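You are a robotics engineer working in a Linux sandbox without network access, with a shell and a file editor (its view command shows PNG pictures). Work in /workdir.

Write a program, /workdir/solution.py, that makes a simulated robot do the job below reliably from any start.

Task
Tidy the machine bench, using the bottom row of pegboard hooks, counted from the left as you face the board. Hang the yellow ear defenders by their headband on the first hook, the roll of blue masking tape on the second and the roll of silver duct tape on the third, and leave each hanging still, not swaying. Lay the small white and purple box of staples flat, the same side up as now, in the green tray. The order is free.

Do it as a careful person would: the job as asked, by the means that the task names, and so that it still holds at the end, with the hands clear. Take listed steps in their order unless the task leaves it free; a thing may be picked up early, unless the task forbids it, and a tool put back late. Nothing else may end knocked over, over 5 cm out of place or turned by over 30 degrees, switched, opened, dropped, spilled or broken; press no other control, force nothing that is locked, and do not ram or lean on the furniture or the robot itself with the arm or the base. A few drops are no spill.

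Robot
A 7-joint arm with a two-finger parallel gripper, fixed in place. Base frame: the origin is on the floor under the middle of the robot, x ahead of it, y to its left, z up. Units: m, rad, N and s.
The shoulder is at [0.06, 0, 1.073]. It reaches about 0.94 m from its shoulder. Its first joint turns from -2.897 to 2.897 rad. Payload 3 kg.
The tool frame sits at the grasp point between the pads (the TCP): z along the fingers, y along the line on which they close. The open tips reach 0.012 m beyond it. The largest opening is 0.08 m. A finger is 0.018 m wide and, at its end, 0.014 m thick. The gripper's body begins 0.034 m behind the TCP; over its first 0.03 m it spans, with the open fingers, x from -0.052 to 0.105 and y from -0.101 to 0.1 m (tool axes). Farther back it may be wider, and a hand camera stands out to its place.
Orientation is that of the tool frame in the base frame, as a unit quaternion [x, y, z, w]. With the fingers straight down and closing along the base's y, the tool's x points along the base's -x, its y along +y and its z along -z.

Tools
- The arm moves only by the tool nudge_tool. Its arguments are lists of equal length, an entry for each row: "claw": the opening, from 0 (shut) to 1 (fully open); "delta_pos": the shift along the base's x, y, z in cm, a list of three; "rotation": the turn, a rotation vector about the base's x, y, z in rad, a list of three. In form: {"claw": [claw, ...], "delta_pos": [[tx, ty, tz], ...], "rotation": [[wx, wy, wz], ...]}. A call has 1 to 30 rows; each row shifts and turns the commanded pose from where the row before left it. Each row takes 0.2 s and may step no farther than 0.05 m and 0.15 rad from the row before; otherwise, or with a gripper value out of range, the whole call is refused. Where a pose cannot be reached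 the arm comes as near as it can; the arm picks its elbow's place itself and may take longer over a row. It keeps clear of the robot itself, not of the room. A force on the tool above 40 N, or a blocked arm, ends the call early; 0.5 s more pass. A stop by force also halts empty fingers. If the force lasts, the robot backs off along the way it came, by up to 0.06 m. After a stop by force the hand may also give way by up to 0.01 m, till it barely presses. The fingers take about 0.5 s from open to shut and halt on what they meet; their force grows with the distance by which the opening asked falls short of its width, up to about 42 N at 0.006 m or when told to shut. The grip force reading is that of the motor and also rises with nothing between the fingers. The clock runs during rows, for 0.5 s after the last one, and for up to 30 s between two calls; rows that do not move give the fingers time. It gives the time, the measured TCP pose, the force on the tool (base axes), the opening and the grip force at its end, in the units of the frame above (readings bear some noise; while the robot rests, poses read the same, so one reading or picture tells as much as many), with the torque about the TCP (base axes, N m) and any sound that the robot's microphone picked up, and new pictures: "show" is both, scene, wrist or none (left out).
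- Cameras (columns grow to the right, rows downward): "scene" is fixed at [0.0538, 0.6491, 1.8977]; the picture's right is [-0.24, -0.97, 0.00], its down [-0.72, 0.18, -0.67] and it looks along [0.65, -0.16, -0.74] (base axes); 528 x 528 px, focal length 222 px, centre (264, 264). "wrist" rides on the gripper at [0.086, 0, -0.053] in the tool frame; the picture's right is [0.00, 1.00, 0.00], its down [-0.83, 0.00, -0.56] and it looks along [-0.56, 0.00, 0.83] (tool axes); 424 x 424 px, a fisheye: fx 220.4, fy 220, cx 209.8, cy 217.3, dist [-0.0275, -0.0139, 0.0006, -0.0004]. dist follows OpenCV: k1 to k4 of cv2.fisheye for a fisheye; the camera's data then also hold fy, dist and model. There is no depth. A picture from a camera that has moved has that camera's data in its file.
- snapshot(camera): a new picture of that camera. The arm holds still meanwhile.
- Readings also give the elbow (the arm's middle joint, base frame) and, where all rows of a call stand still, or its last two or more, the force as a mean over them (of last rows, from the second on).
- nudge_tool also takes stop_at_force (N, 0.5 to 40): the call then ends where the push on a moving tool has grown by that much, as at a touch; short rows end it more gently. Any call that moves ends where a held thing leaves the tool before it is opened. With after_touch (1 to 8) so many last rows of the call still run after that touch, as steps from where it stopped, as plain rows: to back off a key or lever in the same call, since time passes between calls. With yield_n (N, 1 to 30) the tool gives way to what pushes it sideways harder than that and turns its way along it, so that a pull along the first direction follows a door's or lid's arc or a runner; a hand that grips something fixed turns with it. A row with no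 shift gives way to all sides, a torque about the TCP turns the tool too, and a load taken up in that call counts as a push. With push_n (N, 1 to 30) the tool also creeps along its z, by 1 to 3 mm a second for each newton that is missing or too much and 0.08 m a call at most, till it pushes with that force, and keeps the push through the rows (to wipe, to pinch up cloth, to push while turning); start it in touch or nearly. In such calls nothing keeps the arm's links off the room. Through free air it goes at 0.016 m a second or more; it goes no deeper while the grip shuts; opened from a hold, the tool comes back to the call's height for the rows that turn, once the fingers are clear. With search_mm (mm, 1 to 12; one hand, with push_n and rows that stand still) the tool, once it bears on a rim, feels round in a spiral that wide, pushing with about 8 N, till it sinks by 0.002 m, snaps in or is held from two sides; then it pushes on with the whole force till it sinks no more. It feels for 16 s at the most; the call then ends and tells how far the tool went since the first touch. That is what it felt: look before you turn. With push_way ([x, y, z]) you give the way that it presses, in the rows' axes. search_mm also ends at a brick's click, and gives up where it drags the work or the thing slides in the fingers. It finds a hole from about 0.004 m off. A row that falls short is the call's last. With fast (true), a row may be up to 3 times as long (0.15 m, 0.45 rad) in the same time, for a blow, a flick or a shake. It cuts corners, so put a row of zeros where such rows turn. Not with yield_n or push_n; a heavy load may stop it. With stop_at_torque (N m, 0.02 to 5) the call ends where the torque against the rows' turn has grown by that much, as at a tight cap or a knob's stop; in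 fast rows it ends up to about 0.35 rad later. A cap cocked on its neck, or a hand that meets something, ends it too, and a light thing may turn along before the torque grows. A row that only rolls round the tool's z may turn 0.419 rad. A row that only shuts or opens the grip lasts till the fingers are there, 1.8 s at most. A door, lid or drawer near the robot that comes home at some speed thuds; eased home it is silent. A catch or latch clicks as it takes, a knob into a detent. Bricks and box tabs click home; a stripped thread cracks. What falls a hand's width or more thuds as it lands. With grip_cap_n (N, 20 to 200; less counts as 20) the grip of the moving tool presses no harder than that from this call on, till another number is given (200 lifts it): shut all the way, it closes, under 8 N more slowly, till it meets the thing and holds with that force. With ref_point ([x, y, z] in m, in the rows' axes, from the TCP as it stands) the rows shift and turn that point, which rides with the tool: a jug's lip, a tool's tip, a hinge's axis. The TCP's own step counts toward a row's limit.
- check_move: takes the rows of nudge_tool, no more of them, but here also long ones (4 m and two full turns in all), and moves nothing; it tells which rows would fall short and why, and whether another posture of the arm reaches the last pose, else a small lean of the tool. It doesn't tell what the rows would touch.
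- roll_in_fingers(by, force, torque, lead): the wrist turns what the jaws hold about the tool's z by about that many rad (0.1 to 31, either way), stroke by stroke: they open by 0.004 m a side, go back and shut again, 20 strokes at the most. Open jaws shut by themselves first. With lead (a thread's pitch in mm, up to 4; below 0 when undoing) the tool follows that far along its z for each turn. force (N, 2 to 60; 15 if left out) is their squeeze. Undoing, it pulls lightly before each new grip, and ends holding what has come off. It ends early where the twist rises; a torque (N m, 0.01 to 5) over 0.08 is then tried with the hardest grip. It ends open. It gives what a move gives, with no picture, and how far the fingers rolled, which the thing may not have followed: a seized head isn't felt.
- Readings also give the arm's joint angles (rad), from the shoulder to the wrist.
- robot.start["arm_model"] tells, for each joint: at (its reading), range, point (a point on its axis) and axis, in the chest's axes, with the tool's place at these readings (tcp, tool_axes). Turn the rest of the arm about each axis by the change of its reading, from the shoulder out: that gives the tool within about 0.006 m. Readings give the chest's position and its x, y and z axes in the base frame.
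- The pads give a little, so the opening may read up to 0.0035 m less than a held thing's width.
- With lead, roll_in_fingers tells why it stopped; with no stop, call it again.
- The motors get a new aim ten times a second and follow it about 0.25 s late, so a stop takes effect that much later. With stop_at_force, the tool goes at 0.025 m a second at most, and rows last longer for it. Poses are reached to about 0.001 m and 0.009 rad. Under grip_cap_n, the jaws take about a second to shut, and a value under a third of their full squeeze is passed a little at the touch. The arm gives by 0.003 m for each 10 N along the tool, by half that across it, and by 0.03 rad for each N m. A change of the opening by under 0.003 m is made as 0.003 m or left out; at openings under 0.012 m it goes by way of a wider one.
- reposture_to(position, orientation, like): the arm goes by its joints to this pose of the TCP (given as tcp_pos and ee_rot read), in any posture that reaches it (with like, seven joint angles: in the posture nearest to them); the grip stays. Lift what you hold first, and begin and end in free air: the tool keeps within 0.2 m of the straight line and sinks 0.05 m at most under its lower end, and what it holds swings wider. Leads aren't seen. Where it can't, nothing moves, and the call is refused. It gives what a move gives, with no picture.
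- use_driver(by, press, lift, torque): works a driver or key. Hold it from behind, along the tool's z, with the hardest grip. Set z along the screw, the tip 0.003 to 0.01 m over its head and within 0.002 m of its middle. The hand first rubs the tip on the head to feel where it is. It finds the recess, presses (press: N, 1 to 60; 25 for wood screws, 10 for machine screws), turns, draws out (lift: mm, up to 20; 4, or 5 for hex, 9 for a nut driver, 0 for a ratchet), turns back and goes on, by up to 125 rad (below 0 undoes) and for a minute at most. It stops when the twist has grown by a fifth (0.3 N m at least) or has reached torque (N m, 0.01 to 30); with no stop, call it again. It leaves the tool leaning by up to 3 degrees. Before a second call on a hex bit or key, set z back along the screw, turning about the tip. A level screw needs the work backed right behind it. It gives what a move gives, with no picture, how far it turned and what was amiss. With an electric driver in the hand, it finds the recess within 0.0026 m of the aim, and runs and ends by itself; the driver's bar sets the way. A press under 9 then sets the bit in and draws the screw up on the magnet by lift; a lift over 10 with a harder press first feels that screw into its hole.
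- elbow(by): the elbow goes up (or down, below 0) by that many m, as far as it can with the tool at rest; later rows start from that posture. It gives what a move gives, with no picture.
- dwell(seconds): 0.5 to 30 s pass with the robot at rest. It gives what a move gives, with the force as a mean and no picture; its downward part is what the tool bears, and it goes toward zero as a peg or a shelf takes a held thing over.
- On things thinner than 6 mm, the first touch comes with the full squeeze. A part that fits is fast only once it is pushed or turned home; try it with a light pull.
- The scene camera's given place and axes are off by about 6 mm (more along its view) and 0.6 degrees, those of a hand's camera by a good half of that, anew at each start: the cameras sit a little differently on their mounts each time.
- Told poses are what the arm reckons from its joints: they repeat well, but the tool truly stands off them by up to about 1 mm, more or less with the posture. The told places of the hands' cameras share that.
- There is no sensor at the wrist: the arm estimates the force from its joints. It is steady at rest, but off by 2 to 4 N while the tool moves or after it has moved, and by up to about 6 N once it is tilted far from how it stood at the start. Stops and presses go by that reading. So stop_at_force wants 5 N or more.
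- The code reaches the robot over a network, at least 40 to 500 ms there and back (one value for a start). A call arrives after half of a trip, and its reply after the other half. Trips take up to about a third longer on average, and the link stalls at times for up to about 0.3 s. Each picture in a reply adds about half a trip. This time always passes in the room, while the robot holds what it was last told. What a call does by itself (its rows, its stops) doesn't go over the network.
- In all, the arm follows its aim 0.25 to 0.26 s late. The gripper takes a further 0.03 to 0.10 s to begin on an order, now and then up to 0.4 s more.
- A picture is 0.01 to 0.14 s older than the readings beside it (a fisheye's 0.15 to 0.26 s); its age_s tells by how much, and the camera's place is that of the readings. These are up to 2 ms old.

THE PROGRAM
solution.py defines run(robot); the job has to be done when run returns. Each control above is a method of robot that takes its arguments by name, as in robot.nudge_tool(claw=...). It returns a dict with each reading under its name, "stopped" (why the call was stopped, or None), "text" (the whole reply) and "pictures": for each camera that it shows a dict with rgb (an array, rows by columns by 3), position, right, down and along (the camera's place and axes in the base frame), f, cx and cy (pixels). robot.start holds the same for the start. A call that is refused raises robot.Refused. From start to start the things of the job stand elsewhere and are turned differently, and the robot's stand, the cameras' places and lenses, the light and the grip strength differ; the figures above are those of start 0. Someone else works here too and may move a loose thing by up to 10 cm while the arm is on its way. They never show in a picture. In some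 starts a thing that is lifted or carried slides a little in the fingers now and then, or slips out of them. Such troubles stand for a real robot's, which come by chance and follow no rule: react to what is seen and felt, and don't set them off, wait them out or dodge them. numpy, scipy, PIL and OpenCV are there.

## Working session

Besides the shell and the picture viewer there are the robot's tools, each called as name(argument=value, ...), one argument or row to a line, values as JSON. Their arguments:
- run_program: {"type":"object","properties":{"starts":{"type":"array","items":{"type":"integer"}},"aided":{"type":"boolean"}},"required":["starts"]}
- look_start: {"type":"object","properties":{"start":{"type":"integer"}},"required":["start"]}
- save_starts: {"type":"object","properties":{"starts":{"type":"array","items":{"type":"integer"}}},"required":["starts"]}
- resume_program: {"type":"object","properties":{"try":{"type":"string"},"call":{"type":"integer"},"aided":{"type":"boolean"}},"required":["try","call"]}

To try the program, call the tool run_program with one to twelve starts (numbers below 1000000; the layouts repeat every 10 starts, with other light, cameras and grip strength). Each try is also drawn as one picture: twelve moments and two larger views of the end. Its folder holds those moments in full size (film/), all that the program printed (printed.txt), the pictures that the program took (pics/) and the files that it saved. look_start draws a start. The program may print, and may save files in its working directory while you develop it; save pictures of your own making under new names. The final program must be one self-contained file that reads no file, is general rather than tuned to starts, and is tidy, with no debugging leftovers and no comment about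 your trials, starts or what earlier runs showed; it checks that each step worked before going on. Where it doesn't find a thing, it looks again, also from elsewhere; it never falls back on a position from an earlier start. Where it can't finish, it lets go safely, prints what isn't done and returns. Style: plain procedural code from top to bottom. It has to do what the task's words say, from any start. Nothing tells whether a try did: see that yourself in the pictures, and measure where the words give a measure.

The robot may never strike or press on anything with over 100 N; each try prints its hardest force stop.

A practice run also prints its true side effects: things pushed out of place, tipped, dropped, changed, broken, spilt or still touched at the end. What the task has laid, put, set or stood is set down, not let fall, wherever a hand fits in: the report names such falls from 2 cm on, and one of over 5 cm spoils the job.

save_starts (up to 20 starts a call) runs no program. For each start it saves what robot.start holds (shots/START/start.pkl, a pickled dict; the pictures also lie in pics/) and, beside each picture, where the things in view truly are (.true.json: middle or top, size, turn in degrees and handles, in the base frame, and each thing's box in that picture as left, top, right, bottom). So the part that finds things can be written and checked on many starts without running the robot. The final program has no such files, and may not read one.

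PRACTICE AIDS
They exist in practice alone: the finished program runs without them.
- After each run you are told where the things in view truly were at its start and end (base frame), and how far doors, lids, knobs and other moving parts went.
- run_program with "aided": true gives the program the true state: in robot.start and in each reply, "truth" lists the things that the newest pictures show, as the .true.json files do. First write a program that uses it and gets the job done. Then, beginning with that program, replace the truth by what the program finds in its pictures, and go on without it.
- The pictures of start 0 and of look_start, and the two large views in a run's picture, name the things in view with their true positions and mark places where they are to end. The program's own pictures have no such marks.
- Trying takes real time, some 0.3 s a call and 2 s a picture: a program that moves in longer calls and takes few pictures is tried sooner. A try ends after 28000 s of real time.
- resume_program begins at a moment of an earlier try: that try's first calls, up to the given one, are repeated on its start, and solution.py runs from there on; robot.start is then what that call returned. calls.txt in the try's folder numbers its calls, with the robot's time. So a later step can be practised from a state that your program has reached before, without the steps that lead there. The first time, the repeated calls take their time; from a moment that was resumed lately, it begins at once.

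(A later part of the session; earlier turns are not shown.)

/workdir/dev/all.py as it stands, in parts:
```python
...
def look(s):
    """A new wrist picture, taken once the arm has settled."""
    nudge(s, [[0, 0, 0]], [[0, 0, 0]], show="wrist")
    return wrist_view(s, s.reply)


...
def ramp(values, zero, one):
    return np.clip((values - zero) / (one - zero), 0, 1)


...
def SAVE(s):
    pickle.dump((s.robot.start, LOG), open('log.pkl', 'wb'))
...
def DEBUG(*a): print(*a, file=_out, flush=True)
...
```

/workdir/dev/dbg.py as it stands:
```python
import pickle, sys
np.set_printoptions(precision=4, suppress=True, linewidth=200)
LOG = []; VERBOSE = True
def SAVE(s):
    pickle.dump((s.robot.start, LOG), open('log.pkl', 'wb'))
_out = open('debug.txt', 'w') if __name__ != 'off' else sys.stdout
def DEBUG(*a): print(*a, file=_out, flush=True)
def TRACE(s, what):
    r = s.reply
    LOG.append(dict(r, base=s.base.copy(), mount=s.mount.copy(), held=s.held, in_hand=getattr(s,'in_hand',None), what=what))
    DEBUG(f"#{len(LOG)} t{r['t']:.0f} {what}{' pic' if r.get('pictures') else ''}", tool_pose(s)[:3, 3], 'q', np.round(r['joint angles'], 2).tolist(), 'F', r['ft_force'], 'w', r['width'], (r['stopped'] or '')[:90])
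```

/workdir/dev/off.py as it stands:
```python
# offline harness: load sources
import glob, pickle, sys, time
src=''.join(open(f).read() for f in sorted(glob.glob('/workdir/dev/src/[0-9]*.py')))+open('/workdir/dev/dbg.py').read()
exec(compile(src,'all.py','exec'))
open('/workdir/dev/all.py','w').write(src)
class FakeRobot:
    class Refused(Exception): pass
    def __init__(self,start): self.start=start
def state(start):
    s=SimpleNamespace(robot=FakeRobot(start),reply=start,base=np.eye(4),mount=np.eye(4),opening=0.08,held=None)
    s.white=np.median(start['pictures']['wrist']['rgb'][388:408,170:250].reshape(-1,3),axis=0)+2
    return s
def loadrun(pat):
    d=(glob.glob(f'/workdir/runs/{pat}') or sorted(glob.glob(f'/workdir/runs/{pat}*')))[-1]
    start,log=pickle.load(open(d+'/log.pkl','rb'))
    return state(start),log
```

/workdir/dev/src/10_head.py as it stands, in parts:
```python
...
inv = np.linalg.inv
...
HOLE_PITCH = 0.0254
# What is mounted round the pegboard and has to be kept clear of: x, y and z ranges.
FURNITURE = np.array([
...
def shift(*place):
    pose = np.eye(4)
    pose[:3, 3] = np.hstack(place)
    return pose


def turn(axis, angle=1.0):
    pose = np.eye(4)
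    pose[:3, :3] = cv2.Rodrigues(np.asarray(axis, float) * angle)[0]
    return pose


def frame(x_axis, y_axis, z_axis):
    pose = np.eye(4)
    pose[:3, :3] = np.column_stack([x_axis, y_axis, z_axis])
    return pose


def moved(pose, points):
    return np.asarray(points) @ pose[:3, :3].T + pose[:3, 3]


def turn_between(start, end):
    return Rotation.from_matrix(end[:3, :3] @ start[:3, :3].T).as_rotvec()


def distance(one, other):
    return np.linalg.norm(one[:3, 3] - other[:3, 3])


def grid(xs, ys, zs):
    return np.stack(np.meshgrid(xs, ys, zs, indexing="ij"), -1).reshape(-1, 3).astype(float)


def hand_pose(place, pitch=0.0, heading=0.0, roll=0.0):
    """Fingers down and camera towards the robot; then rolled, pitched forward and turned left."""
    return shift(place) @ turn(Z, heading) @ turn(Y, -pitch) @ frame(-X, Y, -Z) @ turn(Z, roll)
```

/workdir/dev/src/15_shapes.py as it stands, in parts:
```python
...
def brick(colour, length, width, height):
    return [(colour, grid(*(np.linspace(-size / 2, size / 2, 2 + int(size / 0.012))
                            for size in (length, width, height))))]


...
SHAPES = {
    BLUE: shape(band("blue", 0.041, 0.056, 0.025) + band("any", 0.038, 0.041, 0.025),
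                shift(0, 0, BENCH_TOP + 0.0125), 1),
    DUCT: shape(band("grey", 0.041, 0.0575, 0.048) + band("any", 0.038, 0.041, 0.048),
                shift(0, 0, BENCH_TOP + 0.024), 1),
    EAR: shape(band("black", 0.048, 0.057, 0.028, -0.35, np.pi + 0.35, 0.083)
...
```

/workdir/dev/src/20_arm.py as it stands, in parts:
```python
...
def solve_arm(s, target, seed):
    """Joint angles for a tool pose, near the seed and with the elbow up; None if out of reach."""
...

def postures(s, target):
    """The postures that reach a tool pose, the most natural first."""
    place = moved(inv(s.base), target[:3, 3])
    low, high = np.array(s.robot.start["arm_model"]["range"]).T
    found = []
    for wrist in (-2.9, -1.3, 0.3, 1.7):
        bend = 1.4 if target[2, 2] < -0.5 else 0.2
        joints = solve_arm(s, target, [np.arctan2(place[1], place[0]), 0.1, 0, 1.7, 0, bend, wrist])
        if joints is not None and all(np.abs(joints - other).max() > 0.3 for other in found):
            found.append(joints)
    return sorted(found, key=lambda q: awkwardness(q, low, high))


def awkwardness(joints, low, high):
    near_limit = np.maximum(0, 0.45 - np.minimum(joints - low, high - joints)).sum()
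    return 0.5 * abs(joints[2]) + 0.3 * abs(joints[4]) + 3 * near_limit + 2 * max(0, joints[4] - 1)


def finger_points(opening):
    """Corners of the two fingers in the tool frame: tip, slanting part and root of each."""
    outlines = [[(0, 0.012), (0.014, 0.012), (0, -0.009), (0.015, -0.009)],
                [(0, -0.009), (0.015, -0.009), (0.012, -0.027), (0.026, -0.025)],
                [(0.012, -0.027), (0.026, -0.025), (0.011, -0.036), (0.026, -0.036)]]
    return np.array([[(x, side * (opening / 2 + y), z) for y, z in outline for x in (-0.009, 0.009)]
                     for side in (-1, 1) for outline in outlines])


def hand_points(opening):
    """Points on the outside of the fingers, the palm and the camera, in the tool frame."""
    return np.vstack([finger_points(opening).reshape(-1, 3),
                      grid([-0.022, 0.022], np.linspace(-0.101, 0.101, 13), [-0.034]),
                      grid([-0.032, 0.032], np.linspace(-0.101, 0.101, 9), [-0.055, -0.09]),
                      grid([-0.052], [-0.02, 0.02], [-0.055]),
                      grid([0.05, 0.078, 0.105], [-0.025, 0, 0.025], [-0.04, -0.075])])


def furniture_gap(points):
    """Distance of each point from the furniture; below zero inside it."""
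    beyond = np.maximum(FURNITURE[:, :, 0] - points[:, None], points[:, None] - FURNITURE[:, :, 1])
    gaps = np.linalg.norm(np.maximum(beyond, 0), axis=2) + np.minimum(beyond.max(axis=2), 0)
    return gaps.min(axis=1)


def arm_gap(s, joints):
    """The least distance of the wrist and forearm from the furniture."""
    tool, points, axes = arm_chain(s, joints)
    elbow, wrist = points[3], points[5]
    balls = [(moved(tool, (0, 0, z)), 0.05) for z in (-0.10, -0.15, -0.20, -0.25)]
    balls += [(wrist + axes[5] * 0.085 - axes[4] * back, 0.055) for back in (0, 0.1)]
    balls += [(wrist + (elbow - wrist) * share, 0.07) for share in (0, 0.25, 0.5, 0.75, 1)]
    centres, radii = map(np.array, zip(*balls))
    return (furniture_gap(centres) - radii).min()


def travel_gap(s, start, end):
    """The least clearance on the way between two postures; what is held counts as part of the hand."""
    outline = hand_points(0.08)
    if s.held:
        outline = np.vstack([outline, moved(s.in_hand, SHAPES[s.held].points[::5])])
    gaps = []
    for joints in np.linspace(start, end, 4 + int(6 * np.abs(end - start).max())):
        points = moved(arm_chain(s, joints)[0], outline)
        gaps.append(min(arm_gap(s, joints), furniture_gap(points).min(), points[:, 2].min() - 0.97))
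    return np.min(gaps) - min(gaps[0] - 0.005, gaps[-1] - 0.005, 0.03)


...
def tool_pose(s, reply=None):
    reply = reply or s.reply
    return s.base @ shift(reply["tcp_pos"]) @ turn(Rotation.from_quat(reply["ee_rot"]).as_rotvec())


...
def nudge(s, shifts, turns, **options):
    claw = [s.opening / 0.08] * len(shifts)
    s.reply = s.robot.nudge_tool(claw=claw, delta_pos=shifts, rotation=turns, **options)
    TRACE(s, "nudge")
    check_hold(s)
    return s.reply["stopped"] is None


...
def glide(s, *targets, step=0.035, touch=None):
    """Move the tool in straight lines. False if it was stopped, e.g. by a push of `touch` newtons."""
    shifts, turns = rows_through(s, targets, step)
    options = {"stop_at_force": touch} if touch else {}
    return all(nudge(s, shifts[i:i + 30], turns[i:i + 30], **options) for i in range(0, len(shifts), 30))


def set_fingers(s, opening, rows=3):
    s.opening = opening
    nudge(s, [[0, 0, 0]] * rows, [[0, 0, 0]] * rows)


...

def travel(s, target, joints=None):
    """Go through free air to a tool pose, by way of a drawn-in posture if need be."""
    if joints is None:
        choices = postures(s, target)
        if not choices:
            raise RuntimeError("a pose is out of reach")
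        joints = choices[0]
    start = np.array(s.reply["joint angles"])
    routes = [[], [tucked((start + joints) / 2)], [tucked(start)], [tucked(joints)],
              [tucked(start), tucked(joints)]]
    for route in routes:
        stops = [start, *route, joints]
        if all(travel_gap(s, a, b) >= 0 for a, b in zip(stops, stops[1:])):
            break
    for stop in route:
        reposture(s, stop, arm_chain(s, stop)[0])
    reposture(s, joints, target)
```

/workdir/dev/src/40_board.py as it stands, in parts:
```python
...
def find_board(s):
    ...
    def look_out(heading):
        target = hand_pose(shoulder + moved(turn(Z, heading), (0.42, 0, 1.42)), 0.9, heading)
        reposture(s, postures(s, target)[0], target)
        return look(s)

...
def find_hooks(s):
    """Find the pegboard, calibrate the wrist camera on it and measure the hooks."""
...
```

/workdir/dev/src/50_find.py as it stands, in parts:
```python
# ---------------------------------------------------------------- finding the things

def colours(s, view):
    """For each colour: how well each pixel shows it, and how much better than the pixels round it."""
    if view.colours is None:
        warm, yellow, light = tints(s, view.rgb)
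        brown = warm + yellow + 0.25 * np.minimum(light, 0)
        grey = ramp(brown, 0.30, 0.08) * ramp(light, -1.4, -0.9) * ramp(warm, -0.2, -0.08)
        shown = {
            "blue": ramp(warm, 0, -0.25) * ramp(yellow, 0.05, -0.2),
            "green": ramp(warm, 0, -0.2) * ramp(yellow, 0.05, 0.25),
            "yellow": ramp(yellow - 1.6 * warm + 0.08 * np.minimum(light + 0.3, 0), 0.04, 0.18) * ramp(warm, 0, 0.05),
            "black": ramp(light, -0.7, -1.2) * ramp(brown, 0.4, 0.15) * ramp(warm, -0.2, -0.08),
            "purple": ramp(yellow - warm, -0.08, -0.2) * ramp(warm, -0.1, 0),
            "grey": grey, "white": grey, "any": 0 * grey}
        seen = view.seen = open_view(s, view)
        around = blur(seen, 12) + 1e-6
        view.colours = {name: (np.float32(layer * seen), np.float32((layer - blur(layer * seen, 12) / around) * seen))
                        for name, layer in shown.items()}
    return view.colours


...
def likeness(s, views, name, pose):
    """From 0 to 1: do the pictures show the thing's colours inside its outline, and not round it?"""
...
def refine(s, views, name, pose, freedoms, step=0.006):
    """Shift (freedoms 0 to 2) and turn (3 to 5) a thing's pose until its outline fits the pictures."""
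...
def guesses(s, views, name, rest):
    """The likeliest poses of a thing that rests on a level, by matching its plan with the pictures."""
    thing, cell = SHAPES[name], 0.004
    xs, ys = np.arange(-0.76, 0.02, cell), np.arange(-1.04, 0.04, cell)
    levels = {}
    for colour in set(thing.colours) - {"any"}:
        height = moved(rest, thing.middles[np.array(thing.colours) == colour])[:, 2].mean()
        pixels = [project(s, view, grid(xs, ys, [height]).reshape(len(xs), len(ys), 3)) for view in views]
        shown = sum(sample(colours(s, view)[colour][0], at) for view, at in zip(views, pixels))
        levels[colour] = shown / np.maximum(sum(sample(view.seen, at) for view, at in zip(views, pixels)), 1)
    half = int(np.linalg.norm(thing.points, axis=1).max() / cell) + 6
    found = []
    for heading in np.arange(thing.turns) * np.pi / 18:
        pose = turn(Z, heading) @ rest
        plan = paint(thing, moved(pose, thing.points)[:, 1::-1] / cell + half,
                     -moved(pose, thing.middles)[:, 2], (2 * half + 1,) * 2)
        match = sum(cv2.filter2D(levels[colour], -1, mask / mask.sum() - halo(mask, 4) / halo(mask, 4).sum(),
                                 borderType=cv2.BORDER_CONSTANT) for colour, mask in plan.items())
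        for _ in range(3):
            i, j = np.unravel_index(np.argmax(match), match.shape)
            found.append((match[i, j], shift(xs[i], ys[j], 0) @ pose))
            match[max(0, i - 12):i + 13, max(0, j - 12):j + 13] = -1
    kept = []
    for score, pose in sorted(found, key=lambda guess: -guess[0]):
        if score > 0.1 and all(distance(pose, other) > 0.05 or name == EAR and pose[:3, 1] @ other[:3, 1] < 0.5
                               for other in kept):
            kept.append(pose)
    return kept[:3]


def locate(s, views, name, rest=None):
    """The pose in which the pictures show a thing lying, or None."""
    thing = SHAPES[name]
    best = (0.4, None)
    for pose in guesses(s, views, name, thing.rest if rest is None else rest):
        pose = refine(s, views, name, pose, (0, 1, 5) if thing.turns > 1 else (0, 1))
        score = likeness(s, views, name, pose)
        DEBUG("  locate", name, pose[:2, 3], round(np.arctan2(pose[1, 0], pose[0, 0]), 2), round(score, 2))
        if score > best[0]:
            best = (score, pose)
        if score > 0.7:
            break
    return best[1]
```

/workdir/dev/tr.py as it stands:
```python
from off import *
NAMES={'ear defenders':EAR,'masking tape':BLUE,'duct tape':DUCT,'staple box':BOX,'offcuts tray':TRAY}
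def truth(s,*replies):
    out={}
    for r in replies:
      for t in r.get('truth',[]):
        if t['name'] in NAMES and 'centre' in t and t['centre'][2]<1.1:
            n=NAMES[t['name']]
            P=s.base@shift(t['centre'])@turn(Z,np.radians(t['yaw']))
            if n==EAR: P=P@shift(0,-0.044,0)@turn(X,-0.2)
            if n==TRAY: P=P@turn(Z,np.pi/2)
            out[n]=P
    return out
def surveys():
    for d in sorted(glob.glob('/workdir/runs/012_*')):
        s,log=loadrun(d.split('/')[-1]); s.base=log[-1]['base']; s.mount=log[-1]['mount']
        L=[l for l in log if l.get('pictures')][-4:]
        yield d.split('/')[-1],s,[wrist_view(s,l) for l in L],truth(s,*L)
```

View /workdir/dev/z.png

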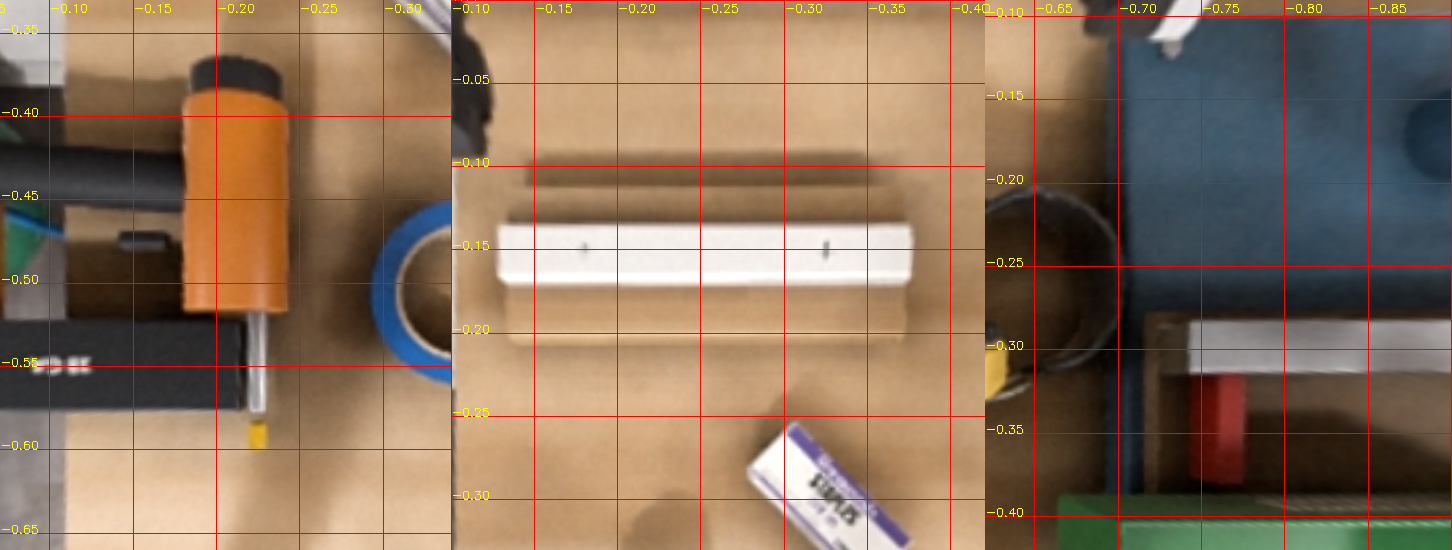

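```bash
cd /workdir/dev; python3 - <<'EOF'
import re
p='src/10_head.py'; t=open(p).read()
a=t.index('# What is mounted');b=t.index('# ------')
t=t[:a]+'''# What stands round the pegboard and has to be kept clear of: x, y and z ranges.
FURNITURE = np.array([
    [[0.0, 1.0], [-3.0, 2.0], [0.0, 3.0]],            # wall
    [[-0.105, 0.0], [-0.74, -0.17], [1.29, 1.326]],   # shelf
    [[-0.093, 0.0], [-0.50, -0.17], [1.29, 1.364]],   # jars on the shelf
    [[-0.09, 0.0], [-0.9, 0.0], [1.6, 1.8]],          # upper row of hooks
    [[-0.09, 0.0], [-0.88, -0.74], [1.40, 1.6]],      # hooks further right
    [[-0.58, -0.10], [-1.12, -0.70], [0.0, 0.925]],   # borer: base and table
    [[-0.38, -0.28], [-1.12, -0.74], [0.0, 0.975]],   # borer: fence
    [[-0.37, -0.13], [-0.95, -0.87], [0.0, 1.2]],     # borer: column and spindle
    [[-0.41, -0.11], [-0.985, -0.84], [1.15, 1.29]],  # borer: head
    [[-0.30, -0.12], [-0.985, -0.84], [1.2, 1.45]],   # borer: motor
    [[-0.54, -0.30], [-1.02, -0.97], [1.22, 1.42]],   # borer: feed lever
    [[-0.60, -0.36], [-0.243, 0.02], [0.0, 0.942]],   # nailer
    [[-0.21, -0.11], [-0.378, -0.125], [0.0, 0.899]],  # offcut
    [[-0.173, -0.135], [-0.378, -0.125], [0.0, 0.913]],  # moulding on the offcut
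])
# On the way from place to place the hand also stays above the loose things and out of the hook row.
NO_THROUGHWAY = np.vstack([FURNITURE, [[[-0.8, 0.0], [-1.2, 0.1], [0.0, 1.0]],
                                       [[-0.1, 0.0], [-0.9, 0.0], [1.3, 1.6]]]])

EAR, BLUE, DUCT, BOX, TRAY = "ear defenders", "masking tape", "duct tape", "staple box", "tray"
OPENING = {EAR: 0.062, BLUE: 0.042, DUCT: 0.042, BOX: 0.062}  # of the fingers, to go round the grip
GRIP_WIDTH = {EAR: 0.050, BLUE: 0.018, DUCT: 0.019, BOX: 0.039}
# How far from the board, and how far under its hook's bar, a thing's origin is to hang.
SEAT = {EAR: (0.053, 0.130), BLUE: (0.031, 0.038), DUCT: (0.046, 0.038)}


'''+t[b:]
t=t.replace('''def grid(''','''def box_gap(boxes, points):
    """The least distance between points and boxes; below zero if a point is inside one."""
    beyond = np.maximum(boxes[:, :, 0] - points[:, None], points[:, None] - boxes[:, :, 1])
    return (np.linalg.norm(np.maximum(beyond, 0), axis=2) + np.minimum(beyond.max(axis=2), 0)).min(axis=1)


def grid(''').replace("The least distance between points and boxes; below zero if a point is inside one.","Distance of each point from the nearest of some boxes; below zero inside one.")
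open(p,'w').write(t)

p='src/15_shapes.py'; t=open(p).read()
t=t.replace('''    return [(colour, grid(*(np.linspace(-size / 2, size / 2, 2 + int(size / 0.012))
                            for size in (length, width, height))))]
''','''    half = np.array([length, width, height]) / 2
    points = grid(*(np.linspace(-size, size, 2 + int(size / 0.006)) for size in half))
    return [(colour, points[np.isclose(np.abs(points), half)[:, :2].any(axis=1)])]
''')
open(p,'w').write(t)

p='src/20_arm.py'; t=open(p).read()
a=t.index('def postures(');b=t.index('def finger_points(')
t=t[:a]+'''def awkwardness(s, joints):
    low, high = np.array(s.robot.start["arm_model"]["range"]).T
    near_limit = np.maximum(0, 0.45 - np.minimum(joints - low, high - joints)).sum()
    return 0.5 * abs(joints[2]) + 0.3 * abs(joints[4]) + 3 * near_limit + 2 * max(0, joints[4] - 1)


def posture_for(s, *way):
    """The cost and the joint angles of the best posture at the first pose for going on through the others."""
    place = moved(inv(s.base), way[-1][:3, 3])
    best = (np.inf, None)
    for wrist in (-2.9, -1.3, 0.3, 1.7):
        bend = 1.4 if way[-1][2, 2] < -0.5 else 0.2
        joints, cost = [np.arctan2(place[1], place[0]), 0.1, 0, 1.7, 0, bend, wrist], 0
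        for target in way[::-1]:
            joints = solve_arm(s, target, joints)
            if joints is None or s.knows_room and arm_gap(s, joints) < 0.003:
                break
            cost = max(cost, awkwardness(s, joints))
        else:
            best = (cost, joints) if cost < best[0] else best
    return best


'''+t[b:]
a=t.index('def hand_points(');b=t.index('def arm_gap(')
t=t[:a]+'''def hand_boxes(opening):
    """Boxes round the fingertips, the fingers' roots, the palm and the camera, in the tool frame."""
    tips, roots = opening / 2 + 0.015, opening / 2 + 0.026
    return np.array([[[-0.009, 0.009], [-tips, tips], [-0.012, 0.012]],
                     [[-0.011, 0.011], [-roots, roots], [-0.034, -0.012]],
                     [[-0.028, 0.028], [-0.101, 0.101], [-0.1, -0.034]],
                     [[-0.052, 0.105], [-0.028, 0.028], [-0.1, -0.04]]])


def hand_points(opening):
    return np.vstack([grid(*(np.linspace(low, high, 2 + int((high - low) / 0.03)) for low, high in box))
                      for box in hand_boxes(opening)])


'''+t[b:]
t=t.replace("(furniture_gap(centres) - radii)","(box_gap(FURNITURE, centres) - radii)")
t=t.replace("furniture_gap(points).min(), points[:, 2].min() - 0.97))","box_gap(NO_THROUGHWAY, points).min()))")
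t=t.replace('''def travel(s, target, joints=None):
    """Go through free air to a tool pose, by way of a drawn-in posture if need be."""
    if joints is None:
        choices = postures(s, target)
        if not choices:
            raise RuntimeError("a pose is out of reach")
        joints = choices[0]
''','''def travel(s, target, *onward):
    """Go through free air to a tool pose, in a posture from which the onward poses are in reach."""
    _, joints = posture_for(s, target, *onward)
    if joints is None:
        raise RuntimeError("a pose is out of reach")
''')
t=t.replace('''def set_fingers(s, opening, rows=3):
    s.opening = opening
    nudge(s, [[0, 0, 0]] * rows, [[0, 0, 0]] * rows)
''','''def set_fingers(s, opening):
    s.opening = opening
    nudge(s, [[0, 0, 0]] * 3, [[0, 0, 0]] * 3)
''')
open(p,'w').write(t)

p='src/40_board.py'; t=open(p).read()
t=t.replace("postures(s, target)[0]","posture_for(s, target)[1]")
t=t.replace('''            return view
    raise''','''            s.knows_room = True
            return view
    raise''')
open(p,'w').write(t)

p='src/50_find.py'; t=open(p).read()
t=t.replace("        for _ in range(3):\n            i, j","        for _ in range(5):\n            i, j")
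t=t.replace("    return kept[:3]","    return sorted(kept[:12], key=lambda pose: -likeness(s, views, name, pose))[:3]")
a=t.index('def locate(')
t=t[:a]+'''def locate(s, views, name, rest, hunch=None):
    """The pose in which the pictures show a thing lying, or None. A hunch is tried before a search."""
    best = (0.45, None)
    for search in (False, True):
        for pose in guesses(s, views, name, rest) if search else [] if hunch is None else [hunch]:
            pose = refine(s, views, name, pose, (0, 1, 5) if SHAPES[name].turns > 1 else (0, 1))
            score = likeness(s, views, name, pose)
            DEBUG("  locate", name, search, pose[:2, 3], round(np.arctan2(pose[1, 0], pose[0, 0]), 2), round(score, 2))
            if score > 0.7:
                return pose
            if score > best[0] + 0.03:
                best = (score, pose)
    return best[1]


def survey(s, wanted):
    """Look over the bench, from other places too if need be, and note where the loose things lie."""
    for spots in ([(-0.46, -0.56, 1.17), (-0.46, -0.30, 1.17), (-0.26, -0.27, 1.17), (-0.26, -0.53, 1.17)],
                  [(-0.24, -0.40, 1.12), (-0.38, -0.64, 1.2), (-0.54, -0.66, 1.2), (-0.52, -0.42, 1.15),
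                   (-0.36, -0.2, 1.15)]):
        views = []
        for spot in spots:
            travel(s, hand_pose(spot, -0.28))
            views.append(look(s))
        found = {name: locate(s, views, name, SHAPES[name].rest) for name in [*s.to_do, TRAY]}
        s.places = {name: pose for name, pose in found.items() if pose is not None}
        if all(name in s.places for name in wanted):
            return


def look_again(s, name):
    """Bring the things' places up to date from a new picture. Tells how far the named thing has moved."""
    view, before = look(s), s.places[name]
    for other, old in list(s.places.items()):
        new = locate(s, [view], other, SHAPES[other].rest, old)
        if other == name and new is None:
            del s.places[name]
            raise RuntimeError(f"lost sight of the {name}")
        if other == name or new is not None and likeness(s, [view], other, new) > 0.7:
            s.places[other] = new
    return np.abs(moved(s.places[name] - before, SHAPES[name].points)).max()


def check_in_hand(s):
    """Measure how the held thing sits in the fingers now. Tells how far it has slid since it was taken."""
    view, tool = look(s), tool_pose(s)
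    start = tool @ s.in_hand
    pose = refine(s, [view], s.held, start, range(6), step=0.004)
    scores = [likeness(s, [view], s.held, trial) for trial in (start, pose)]
    DEBUG("  in hand", s.held, np.round(scores, 2), "shift", pose[:3, 3] - start[:3, 3], "turn", turn_between(start, pose))
    if scores[1] > 0.4:
        s.in_hand = inv(tool) @ pose


'''
open(p,'w').write(t)
EOF
cat > src/60_work.py <<'EOF'
# ---------------------------------------------------------------- taking a thing

def grips(name):
    """The ways to hold a thing: the tool's pose in the thing's frame, and a cost for the poorer ones."""
    down = frame(Y, X, -Z)
    if name == EAR:  # by one cup, so that the headband stays free
        return [(shift(0.038 * side, 0.02, 0.016) @ down @ turn(Z, roll), roll)
                for side in (1, -1) for roll in (0, np.pi)]
    if name == BOX:  # across its width; best with the camera tipped up, clear of the tray's rim
        return [(turn(Z, -np.pi / 2) @ shift(0, along, 0.004) @ down @ turn(Y, tip), 20 * abs(along) + cost)
                for along in (0, -0.015, 0.015) for tip, cost in ((0.25, 0), (0, 0.4), (-0.2, 1.5))]
    radius, height = (0.047, 0.004) if name == BLUE else (0.0478, 0.014)  # a roll, by its wall
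    return [(shift(radius * side, 0, height) @ down, 0) for side in (1, -1)]


def crowding(s, tool, name):
    """A cost for the open hand coming near the furniture and other things; endless if it would touch."""
    others = [moved(inv(tool) @ pose, SHAPES[other].points) for other, pose in s.places.items() if other != name]
    gaps = [box_gap(hand_boxes(OPENING[name]), points).min() for points in others]
    gaps.append(box_gap(FURNITURE, moved(tool, hand_points(OPENING[name]))).min())
    return np.inf if min(gaps) < 0 else 6 * np.sum(ramp(np.array(gaps), 0.035, 0) ** 2)


def way_down(tool):
    """Tool poses that lead to one at the bench: from high up and clear of the shelf, by way of just over it."""
    return shift(min(0, -0.22 - tool[0, 3]), 0, 0.15) @ tool, tool @ shift(0, 0, -0.055), tool


def choose_grip(s, name):
    """The grip with the most room round it that is in reach, both on the bench and at the hook."""
    spins = {EAR: [0], BOX: [0, np.pi]}.get(name, np.arange(24) * np.pi / 12)
    options = []
    for grip, cost in grips(name):
        if name in SEAT:
            cost += 0.5 * posture_for(s, *way_onto_hook(s, name, inv(grip)))[0]
        for spin in spins:
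            pose = s.places[name] @ turn(Z, spin)
            options.append((cost + crowding(s, pose @ grip, name), pose, grip))
    best = (np.inf, None, None)
    for cost, pose, grip in sorted(options, key=lambda option: option[0]):
        if cost >= best[0]:
            break
        cost += posture_for(s, *way_down(pose @ grip))[0] + 0.1 * np.linalg.norm(turn_between(tool_pose(s), pose @ grip))
        best = (cost, pose, grip) if cost < best[0] else best
    DEBUG("  grip", name, round(best[0], 2), None if best[2] is None else best[2][:3, [0, 3]].T.ravel())
    if best[2] is None:
        raise RuntimeError(f"no room to take hold of the {name}")
    s.places[name] = best[1]
    return best[2]


def pick(s, name):
    """Go to a thing, looking again on the way in case it has been moved, then grip and lift it."""
    for _ in range(6):
        grip = choose_grip(s, name)
        travel(s, *way_down(s.places[name] @ grip))
        set_fingers(s, OPENING[name])
        if look_again(s, name) > 0.012:
            continue
        high, low, _ = way_down(s.places[name] @ grip)
        if (glide(s, low, touch=8) and look_again(s, name) < 0.012
                and glide(s, *way_down(s.places[name] @ grip)[1:], touch=8)):
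            set_fingers(s, 0)
            if abs(s.reply["width"] - GRIP_WIDTH[name]) < 0.006:
                break
            set_fingers(s, OPENING[name])
        glide(s, low, high, step=0.02)
        look_again(s, name)
    else:
        raise RuntimeError(f"could not take hold of the {name}")
    s.held, s.in_hand, s.taken_from = name, inv(grip), s.places.pop(name)
    high, low, _ = way_down(s.taken_from @ grip)
    if not glide(s, low, high, step=0.015):
        raise RuntimeError(f"the {name} could not be lifted")


def let_go(s, gap):
    """Open the fingers by a little more than what they hold."""
    s.held = None
    set_fingers(s, s.reply["width"] + gap)


# ---------------------------------------------------------------- hanging a thing up

def hanging_pose(s, name):
    out, under = SEAT[name]
    return shift(s.hooks[name] - out * X - under * Z) @ frame(-Y, Z, -X)


def way_onto_hook(s, name, in_hand):
    """Tool poses for a held thing: before its hook, in over the tip, and a little lower than it will hang."""
    seated = hanging_pose(s, name) @ inv(in_hand)
    aside = 0.005 * np.sign(seated[1, 3] - s.hooks[name][1])  # keeps the inner finger from the hook
    return (shift(SEAT[name][0] - 0.16, aside, 0.034) @ seated, shift(-0.003, aside, 0.034) @ seated,
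            shift(0, 0, 0.012) @ seated, shift(0, 0, -0.012) @ seated)


def hang(s, name):
    """Thread the held thing over its hook, lower it until the hook bears it, let go and draw back."""
    for _ in range(4):
        travel(s, *way_onto_hook(s, name, s.in_hand))
        check_in_hand(s)
        before, inside, over, under = way_onto_hook(s, name, s.in_hand)
        if glide(s, before) and glide(s, inside, over, touch=8) and not glide(s, under, step=0.003, touch=5):
            break
        glide(s, inside, before, step=0.015)
    else:
        raise RuntimeError(f"could not get the {name} onto the hook")
    DEBUG("  seated", (tool_pose(s) @ s.in_hand)[:3, 3] - hanging_pose(s, name)[:3, 3])
    let_go(s, 0.014)
    glide(s, tool_pose(s) @ shift(0, 0, -0.05), step=0.008)
    glide(s, shift(-0.22 - tool_pose(s)[0, 3], 0, 0) @ tool_pose(s))
    if not hangs_still(s, name):
        raise RuntimeError(f"the {name} did not stay on the hook")


def hangs_still(s, name):
    """Whether a thing is seen on its hook; if so, waits until it no longer sways."""
    pose = seat = hanging_pose(s, name)
    for _ in range(8):
        seen = []
        for _ in range(3):
            view = look(s)
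            pose = refine(s, [view], name, pose, range(6) if name == EAR else (0, 1, 2), step=0.004)
            seen.append(pose[:3, 3])
            score = likeness(s, [view], name, pose)
            DEBUG("  hanging", name, round(score, 2), pose[:3, 3] - seat[:3, 3], turn_between(seat, pose))
            if score < 0.4 or distance(pose, seat) > 0.035:
                return False
        if np.ptp(seen, axis=0)[1] < 0.0008:
            return True
        s.reply = s.robot.dwell(seconds=8)
    return False


# ---------------------------------------------------------------- setting a thing down

def set_down(s, pose):
    """From high over it, lower the held thing to a pose until it is borne there, let go and rise."""
    high, low, seated = way_down(pose @ inv(s.in_hand))
    borne = (glide(s, high) and glide(s, low, shift(0, 0, 0.012) @ seated, touch=8)
             and not glide(s, shift(0, 0, -0.015) @ seated, step=0.003, touch=5))
    DEBUG("  set down", borne, tool_pose(s)[:3, 3] - seated[:3, 3])
    if borne:
        let_go(s, 0.016)
    glide(s, low, high, step=0.015)
    return borne


def place_in_tray(s):
    """The pose for the box, flat on the tray's floor, that leaves the hand and the box the most room."""
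    options = []
    for heading in (0, np.pi):
        for across in (0, -0.011, 0.011, -0.022, 0.022):
            pose = s.places[TRAY] @ turn(Z, heading) @ shift(across, 0, -0.0195)
            tool = pose @ inv(s.in_hand)
            options.append((crowding(s, tool, BOX) + 30 * abs(across) + posture_for(s, *way_down(tool))[0], pose))
    cost, pose = min(options, key=lambda option: option[0])
    DEBUG("  tray place", np.round([o[0] for o in options], 1))
    if cost == np.inf:
        raise RuntimeError("no room for the hand in the tray")
    return pose


def lay_in_tray(s):
    for _ in range(5):
        travel(s, *way_down(place_in_tray(s) @ inv(s.in_hand)))
        if look_again(s, TRAY) > 0.02:
            continue
        check_in_hand(s)
        pose = place_in_tray(s)
        if set_down(s, pose):
            break
    else:
        raise RuntimeError("could not set the staple box down in the tray")
    if not lies_in_tray(s, pose):
        raise RuntimeError("the staple box does not lie in the tray")


def lies_in_tray(s, hunch):
    pose = locate(s, [look(s)], BOX, shift(0, 0, hunch[2, 3]), hunch)
    return pose is not None and np.all(np.abs(moved(inv(s.places[TRAY]) @ pose, SHAPES[BOX].points)[:, :2]) < [0.1, 0.15])


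EOF
cat > src/90_run.py <<'EOF'
# ---------------------------------------------------------------- the job

def recover(s):
    """After trouble: back away, and put down what is still held where it was taken from."""
    here = tool_pose(s) @ shift(0, 0, -0.05)
    glide(s, here, shift(min(0, -0.22 - here[0, 3]), 0, max(0, 1.06 - here[2, 3])) @ here, step=0.015)
    if s.held:
        travel(s, *way_down(s.taken_from @ inv(s.in_hand)))
        set_down(s, s.taken_from)


def run(robot):
    s = SimpleNamespace(robot=robot, reply=robot.start, base=np.eye(4), mount=np.eye(4), knows_room=False,
                        opening=0.08, held=None, places={}, to_do=[EAR, DUCT, BLUE, BOX])
    s.white = np.median(robot.start["pictures"]["wrist"]["rgb"][388:408, 170:250].reshape(-1, 3), axis=0) + 2
    try:
        s.hooks = find_hooks(s)
        for _ in range(4):
            for name in list(s.to_do):
                try:
                    if name not in s.places:
                        survey(s, [name])
                    pick(s, name)
                    lay_in_tray(s) if name == BOX else hang(s, name)
                    s.to_do.remove(name)
                    DEBUG("DONE", name)
                except RuntimeError as trouble:
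                    print(trouble); DEBUG("TROUBLE", trouble)
                    recover(s)
    finally:
        SAVE(s)
    print("not done:", s.to_do)
EOF
sed -i 's/opening=0.08,held=None)/opening=0.08,held=None,knows_room=True,places={})/' off.py
cat > t11.py <<'EOF'
from tr import *
import off
for name,s,views,T in surveys():
    s.hooks={n:np.array([0,y,1.503]) for n,y in ((EAR,-0.075),(BLUE,-0.329),(DUCT,-0.5576))}
    s.places=dict(T); s.reply=views[-1].reply
    print(name)
    for n in (EAR,DUCT,BLUE,BOX):
        t0=time.time()
        try: g=choose_grip(s,n)
        except RuntimeError as e: print(e); continue
        P=s.places.pop(n); s.in_hand=inv(g)
        print('     crowd',round(crowding(s,P@g,n),2),'pick',posture_for(s,*way_down(P@g))[1].round(2), 'hang',np.round(posture_for(s,*way_onto_hook(s,n,inv(g)))[1],2) if n!=BOX else place_in_tray(s)[:2,3],f'{time.time()-t0:.1f}s')
EOF
python3 t11.py
```

```text
012_start0
  grip ear defenders 0.38 [0.    1.    0.    0.038 0.02  0.016]
     crowd 0.0 pick [ 0.51  0.14  0.04  1.91  0.08  0.9  -0.37] hang [ 1.32  0.12 -0.07  1.51 -1.67  0.47 -1.45] 0.7s
  grip duct tape 1.4 [ 0.      1.      0.     -0.0478  0.      0.014 ]
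     crowd 0.0 pick [ 0.56 -0.5   0.01  2.58  0.    1.06 -1.84] hang [-1.    0.22  1.7   1.7  -0.83 -0.12 -2.54] 2.2s
  grip masking tape 0.25 [ 0.     1.     0.    -0.047  0.     0.004]
     crowd 0.0 pick [ 0.78 -0.09  0.01  2.25  0.    0.99 -0.05] hang [ 0.99  0.02 -0.05  1.52 -1.37  0.16 -1.77] 1.3s
  grip staple box 2.04 [1.    0.    0.    0.015 0.    0.004]
  tray place [ inf  inf  inf  9.7  inf  inf  inf  inf 11.8  inf]
     crowd 1.18 pick [ 0.45 -0.18 -0.    2.35 -0.    0.98  1.27] hang [-0.4657 -0.8127] 0.4s
012_start15
  grip ear defenders 2.18 [ 0.     1.     0.    -0.038  0.02   0.016]
     crowd 0.0 pick [ 0.03  0.42  0.84  1.59 -0.41  1.46 -3.57] hang [ 1.49  0.28 -0.12  1.31 -1.57  0.59 -1.54] 0.6s
  grip duct tape 1.08 [ 0.      1.      0.     -0.0478  0.      0.014 ]
     crowd 0.0 pick [ 0.56 -0.39  0.02  2.49  0.01  1.04 -1.68] hang [-1.02  0.22  1.71  1.7  -0.85 -0.12 -2.52] 1.6s
  grip masking tape 1.12 [ 0.     1.     0.    -0.047  0.     0.004]
     crowd 0.0 pick [ 1.06 -0.54 -0.01  2.67 -0.01  1.01 -1.15] hang [ 0.99  0.02 -0.05  1.52 -1.38  0.16 -1.77] 1.9s
  grip staple box 0.94 [1.    0.    0.    0.    0.    0.004]
  tray place [ inf  8.2  inf  6.   inf  inf 10.2  inf  7.8  inf]
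     crowd 0.36 pick [ 0.97  0.02 -0.01  2.11  0.    1.01 -1.54] hang [-0.4644 -0.813 ] 0.6s
012_start17
  grip ear defenders 0.52 [ 0.     1.     0.    -0.038  0.02   0.016]
     crowd 0.0 pick [ 0.54  0.04 -0.01  2.01 -0.22  1.05  1.41] hang [ 1.49  0.28 -0.12  1.31 -1.57  0.59 -1.54] 0.9s
  grip duct tape 2.59 [ 0.      1.      0.     -0.0478  0.      0.014 ]
     crowd 0.0 pick [ 0.55 -0.79 -0.04  2.78 -0.03  1.16 -1.72] hang [-1.01  0.22  1.71  1.7  -0.85 -0.12 -2.52] 2.3s
  grip masking tape 1.41 [ 0.     1.     0.    -0.047  0.     0.004]
     crowd 0.0 pick [ 1.11 -0.66 -0.02  2.75 -0.02  1.05 -1.13] hang [ 0.99  0.02 -0.05  1.52 -1.37  0.16 -1.77] 1.3s
  grip staple box inf None
no room to take hold of the staple box
012_start18
  grip ear defenders 0.35 [0.    1.    0.    0.038 0.02  0.016]
     crowd 0.0 pick [ 0.53  0.13  0.04  1.93  0.01  0.88 -0.06] hang [ 1.32  0.12 -0.07  1.51 -1.67  0.47 -1.45] 0.7s
  grip duct tape 0.99 [ 0.      1.      0.     -0.0478  0.      0.014 ]
     crowd 0.0 pick [ 0.62 -0.37 -0.01  2.47 -0.    1.04 -1.44] hang [-1.01  0.22  1.7   1.7  -0.84 -0.12 -2.53] 1.9s
  grip masking tape 0.43 [ 0.     1.     0.    -0.047  0.     0.004]
     crowd 0.0 pick [ 1.01 -0.31  0.    2.47  0.    0.98 -1.1 ] hang [ 0.99  0.02 -0.05  1.52 -1.37  0.16 -1.77] 0.8s
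  grip staple box inf None
no room to take hold of the staple box
012_start19
  grip ear defenders 2.03 [0.    1.    0.    0.038 0.02  0.016]
     crowd 0.0 pick [-0.66  0.33  0.58  1.62 -0.28  1.42 -3.57] hang [ 0.66  0.17 -0.09  1.45 -1.63  0.57 -1.48] 0.7s
  grip duct tape 2.51 [ 0.      1.      0.     -0.0478  0.      0.014 ]
     crowd 0.13 pick [-0.06 -0.82 -0.06  2.79 -0.04  1.17 -2.15] hang [ 0.22 -0.12 -0.2   1.86  0.13 -0.17 -3.29] 1.8s
  grip masking tape 1.37 [ 0.     1.     0.    -0.047  0.     0.004]
     crowd 0.0 pick [ 0.41 -0.62  0.01  2.73  0.01  1.04 -1.45] hang [ 0.32  0.01 -0.04  1.52 -1.43  0.28 -1.72] 1.7s
  grip staple box inf None
no room to take hold of the staple box
012_start2
  grip ear defenders 0.53 [0.    1.    0.    0.038 0.02  0.016]
     crowd 0.0 pick [ 0.69  0.15 -0.03  1.86 -0.22  1.12  1.54] hang [ 1.42  0.2  -0.1   1.41 -1.62  0.54 -1.49] 0.5s
  grip duct tape 2.43 [0.     1.     0.     0.0478 0.     0.014 ]
     crowd 0.06 pick [ 0.45 -0.75  0.04  2.75  0.03  1.14  1.37] hang [-0.96  0.34  1.68  1.71 -0.61 -0.1  -2.87] 1.4s
  grip masking tape 0.39 [ 0.     1.     0.    -0.047  0.     0.004]
     crowd 0.0 pick [ 1.03 -0.31  0.01  2.47  0.    0.98 -0.48] hang [ 1.1   0.05 -0.06  1.48 -1.4   0.26 -1.75] 0.8s
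  grip staple box 0.19 [0.9689 0.     0.2474 0.     0.     0.004 ]
  tray place [inf inf inf inf inf 7.5 6.9 8.6 9.2 9.7]
     crowd 0.0 pick [ 0.65 -0.26 -0.01  2.4   0.2   1.17  0.77] hang [-0.4978 -0.8129] 0.4s
012_start21
  grip ear defenders 0.44 [ 0.     1.     0.    -0.038  0.02   0.016]
     crowd 0.0 pick [-0.36  0.38 -0.04  1.57 -0.11  1.03  0.62] hang [ 0.52  0.21 -0.1   1.39 -1.62  0.42 -1.49] 0.8s
  grip duct tape 1.39 [ 0.      1.      0.     -0.0478  0.      0.014 ]
     crowd 0.0 pick [-0.42 -0.4  -0.01  2.49 -0.    1.04 -2.5 ] hang [-1.43  0.36  1.44  1.59  0.07 -0.07 -3.57] 0.7s
  grip masking tape 0.33 [ 0.     1.     0.    -0.047  0.     0.004]
     crowd 0.0 pick [-0.1  -0.29 -0.    2.46 -0.    0.98 -1.22] hang [ 0.07  0.09 -0.1   1.49 -1.05 -0.03 -2.08] 0.6s
  grip staple box 0.63 [1.    0.    0.    0.    0.    0.004]
  tray place [ inf  8.2  inf  6.   inf  inf 10.   inf  7.8  inf]
     crowd 0.08 pick [ 0.04  0.06  0.01  2.06 -0.    1.02 -1.44] hang [-0.4661 -0.8136] 0.4s
012_start23
  grip ear defenders 0.91 [ 0.     1.     0.    -0.038  0.02   0.016]
     crowd 0.39 pick [ 0.5   0.26 -0.01  1.67  0.17  1.33 -2.25] hang [ 1.49  0.27 -0.12  1.32 -1.57  0.59 -1.54] 0.6s
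  grip duct tape 1.46 [ 0.      1.      0.     -0.0478  0.      0.014 ]
     crowd 0.03 pick [ 0.55 -0.52  0.    2.59  0.    1.06 -1.91] hang [-1.02  0.22  1.71  1.7  -0.86 -0.12 -2.51] 2.2s
  grip masking tape 0.98 [ 0.     1.     0.    -0.047  0.     0.004]
     crowd 0.0 pick [ 0.96 -0.51 -0.    2.65 -0.    1.   -0.89] hang [ 0.99  0.01 -0.05  1.53 -1.38  0.16 -1.77] 2.3s
  grip staple box 3.74 [0.9689 0.     0.2474 0.     0.     0.004 ]
  tray place [inf inf inf inf inf 7.5 6.9 8.5 9.1 9.5]
     crowd 3.61 pick [ 1.01  0.13  0.02  1.94 -0.13  1.29 -0.49] hang [-0.4975 -0.8138] 0.6s
```

```bash
cd /workdir/dev; python3 - <<'EOF'
p='src/10_head.py'; t=open(p).read()
t=t.replace('''    [[-0.60, -0.36], [-0.243, 0.02], [0.0, 0.942]],   # nailer
''','''    [[-0.52, -0.362], [-0.243, -0.178], [0.0, 0.928]],  # nailer: body
    [[-0.52, -0.362], [-0.229, -0.192], [0.0, 0.941]],  # nailer: top of the body
    [[-0.60, -0.415], [-0.232, 0.02], [0.0, 0.93]],   # nailer: handle and magazine
''')
open(p,'w').write(t)
p='src/20_arm.py'; t=open(p).read()
t=t.replace('''                     [[-0.028, 0.028], [-0.101, 0.101], [-0.1, -0.034]],
''','''                     [[-0.024, 0.024], [-0.101, 0.101], [-0.05, -0.034]],
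                     [[-0.032, 0.032], [-0.101, 0.101], [-0.1, -0.05]],
''').replace("int((high - low) / 0.03)","int((high - low) / 0.02)")
open(p,'w').write(t)
p='src/60_work.py'; t=open(p).read()
a=t.index("        return [(turn(Z, -np.pi / 2)");b=t.index("    radius, height =")
t=t[:a]+'''        return [(turn(Z, -np.pi / 2) @ shift(0, along, height) @ down @ turn(Y, tip),
                 (45 * along) ** 2 + 200 * (height - 0.005) + cost)
                for along in (0, -0.015, 0.015, -0.03, 0.03) for height in (0.005, 0.01)
                for tip, cost in ((0.25, 0), (0, 0.4), (0.5, 0.8), (-0.2, 1.5))]
'''+t[b:]
t=t.replace('''        for across in (0, -0.011, 0.011, -0.022, 0.022):
            pose = s.places[TRAY] @ turn(Z, heading) @ shift(across, 0, -0.0195)
            tool = pose @ inv(s.in_hand)
            options.append((crowding(s, tool, BOX) + 30 * abs(across) + posture_for(s, *way_down(tool))[0], pose))
''','''        for place in grid([0, -0.012, 0.012, -0.024, 0.024], [0, -0.018, 0.018], [-0.0195]):
            pose = s.places[TRAY] @ turn(Z, heading) @ shift(place)
            tool = pose @ inv(s.in_hand)
            cost = crowding(s, tool, BOX) + (50 * place[0]) ** 2
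            options.append((cost + posture_for(s, *way_down(tool))[0] if cost < np.inf else cost, pose))
''')
t=t.replace('DEBUG("  tray place", np.round([o[0] for o in options], 1))','DEBUG("  tray place", round(cost, 1), pose[:2, 3], (pose @ inv(s.in_hand))[:3, 0])')
open(p,'w').write(t)
EOF
cat > t11.py <<'EOF'
from tr import *
import off
def gaps(s,tool,n):
    return np.round([box_gap(hand_boxes(OPENING[n]),moved(inv(tool)@p,SHAPES[o].points)).min() for o,p in s.places.items() if o!=n]+[box_gap(FURNITURE,moved(tool,hand_points(OPENING[n]))).min()],3)
for name,s,views,T in surveys():
    s.hooks={n:np.array([0,y,1.503]) for n,y in ((EAR,-0.075),(BLUE,-0.329),(DUCT,-0.5576))}
    s.places={k:T[k] for k in (BOX,TRAY)}; s.reply=views[-1].reply
    print(name)
    for n in (BOX,):
        t0=time.time()
        try: g=choose_grip(s,n)
        except RuntimeError as e: print(e); continue
        P=s.places.pop(n); s.in_hand=inv(g)
        print('     gaps',gaps(s,P@g,n),'pick',posture_for(s,*way_down(P@g))[1].round(2))
        Q=place_in_tray(s); print('     ',gaps(s,Q@g,n),posture_for(s,*way_down(Q@g))[1].round(2),f'{time.time()-t0:.1f}s')
EOF
python3 t11.py
```

```text
012_start0
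  grip staple box 2.2 [1.    0.    0.    0.015 0.    0.005]
     gaps [0.02  0.057] pick [ 0.45 -0.18 -0.    2.34 -0.    0.98  1.27]
  tray place 9.6 [-0.4637 -0.7947] [-1.      0.0005  0.    ]
      [0.004 0.008] [ 0.   -0.14 -0.    2.17 -0.    1.11 -0.79] 0.8s
012_start15
  grip staple box 0.78 [0.9689 0.     0.2474 0.     0.     0.005 ]
     gaps [0.237 0.025] pick [ 1.02  0.03  0.01  2.1  -0.29  1.06 -1.32]
  tray place 6.7 [-0.4984 -0.831 ] [0.9689 0.0004 0.2474]
      [0.021 0.007] [-0.65 -0.2   0.49  2.25  0.37  0.96  2.  ] 1.8s
012_start17
  grip staple box 2.12 [ 0.9689  0.      0.2474 -0.015  -0.      0.005 ]
     gaps [0.425 0.018] pick [ 1.3   0.31  0.02  1.7  -0.19  1.31 -0.76]
  tray place 6.8 [-0.4869 -0.8312] [ 0.9689 -0.0007  0.2474]
      [0.018 0.007] [-0.62 -0.21  0.46  2.25  0.36  0.95  2.  ] 1.3s
012_start18
  grip staple box 7.64 [0.9689 0.     0.2474 0.03   0.     0.005 ]
     gaps [0.442 0.001] pick [ 1.21  0.3  -0.02  1.74  0.29  1.08  1.57]
  tray place 7.2 [-0.4872 -0.7954] [-0.9689  0.      0.2474]
      [0.009 0.007] [-0.01 -0.12  0.01  2.12 -0.18  1.33 -0.72] 3.3s
012_start19
  grip staple box 7.08 [ 0.8776  0.      0.4794 -0.03   -0.      0.005 ]
     gaps [0.332 0.006] pick [ 0.35  0.06 -0.01  2.12  0.62  0.92  1.47]
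  tray place 10.6 [-0.4643 -0.8309] [ 0.8776 -0.0008  0.4794]
      [0.007 0.006] [-0.85 -0.4  -0.05  2.52  0.54  0.76  1.9 ] 1.0s
012_start2
  grip staple box 0.19 [0.9689 0.     0.2474 0.     0.     0.005 ]
     gaps [0.048 0.096] pick [ 0.65 -0.26 -0.01  2.4   0.2   1.17  0.77]
  tray place 6.8 [-0.4988 -0.8309] [ 0.9689 -0.0016  0.2474]
      [0.021 0.007] [-0.63 -0.35  0.52  2.37  0.45  0.97  2.  ] 2.3s
012_start21
  grip staple box 0.6 [1.    0.    0.    0.    0.    0.005]
     gaps [0.249 0.032] pick [ 0.04  0.06  0.01  2.06 -0.    1.02 -1.44]
  tray place 6.2 [-0.464  -0.7956] [-1.      0.0009  0.    ]
      [0.019 0.008] [-0.86  0.16  0.02  1.8  -0.    1.18 -0.84] 1.5s
012_start23
  grip staple box 3.56 [ 0.8776  0.      0.4794 -0.015  -0.      0.005 ]
     gaps [0.219 0.023] pick [ 0.73 -0.17  0.21  2.44  0.66  0.54  2.  ]
  tray place 7.7 [-0.4625 -0.8318] [ 0.8776 -0.0015  0.4794]
      [0.02  0.006] [-0.09 -0.19 -0.04  2.32  0.56  0.78  1.86] 1.5s
```

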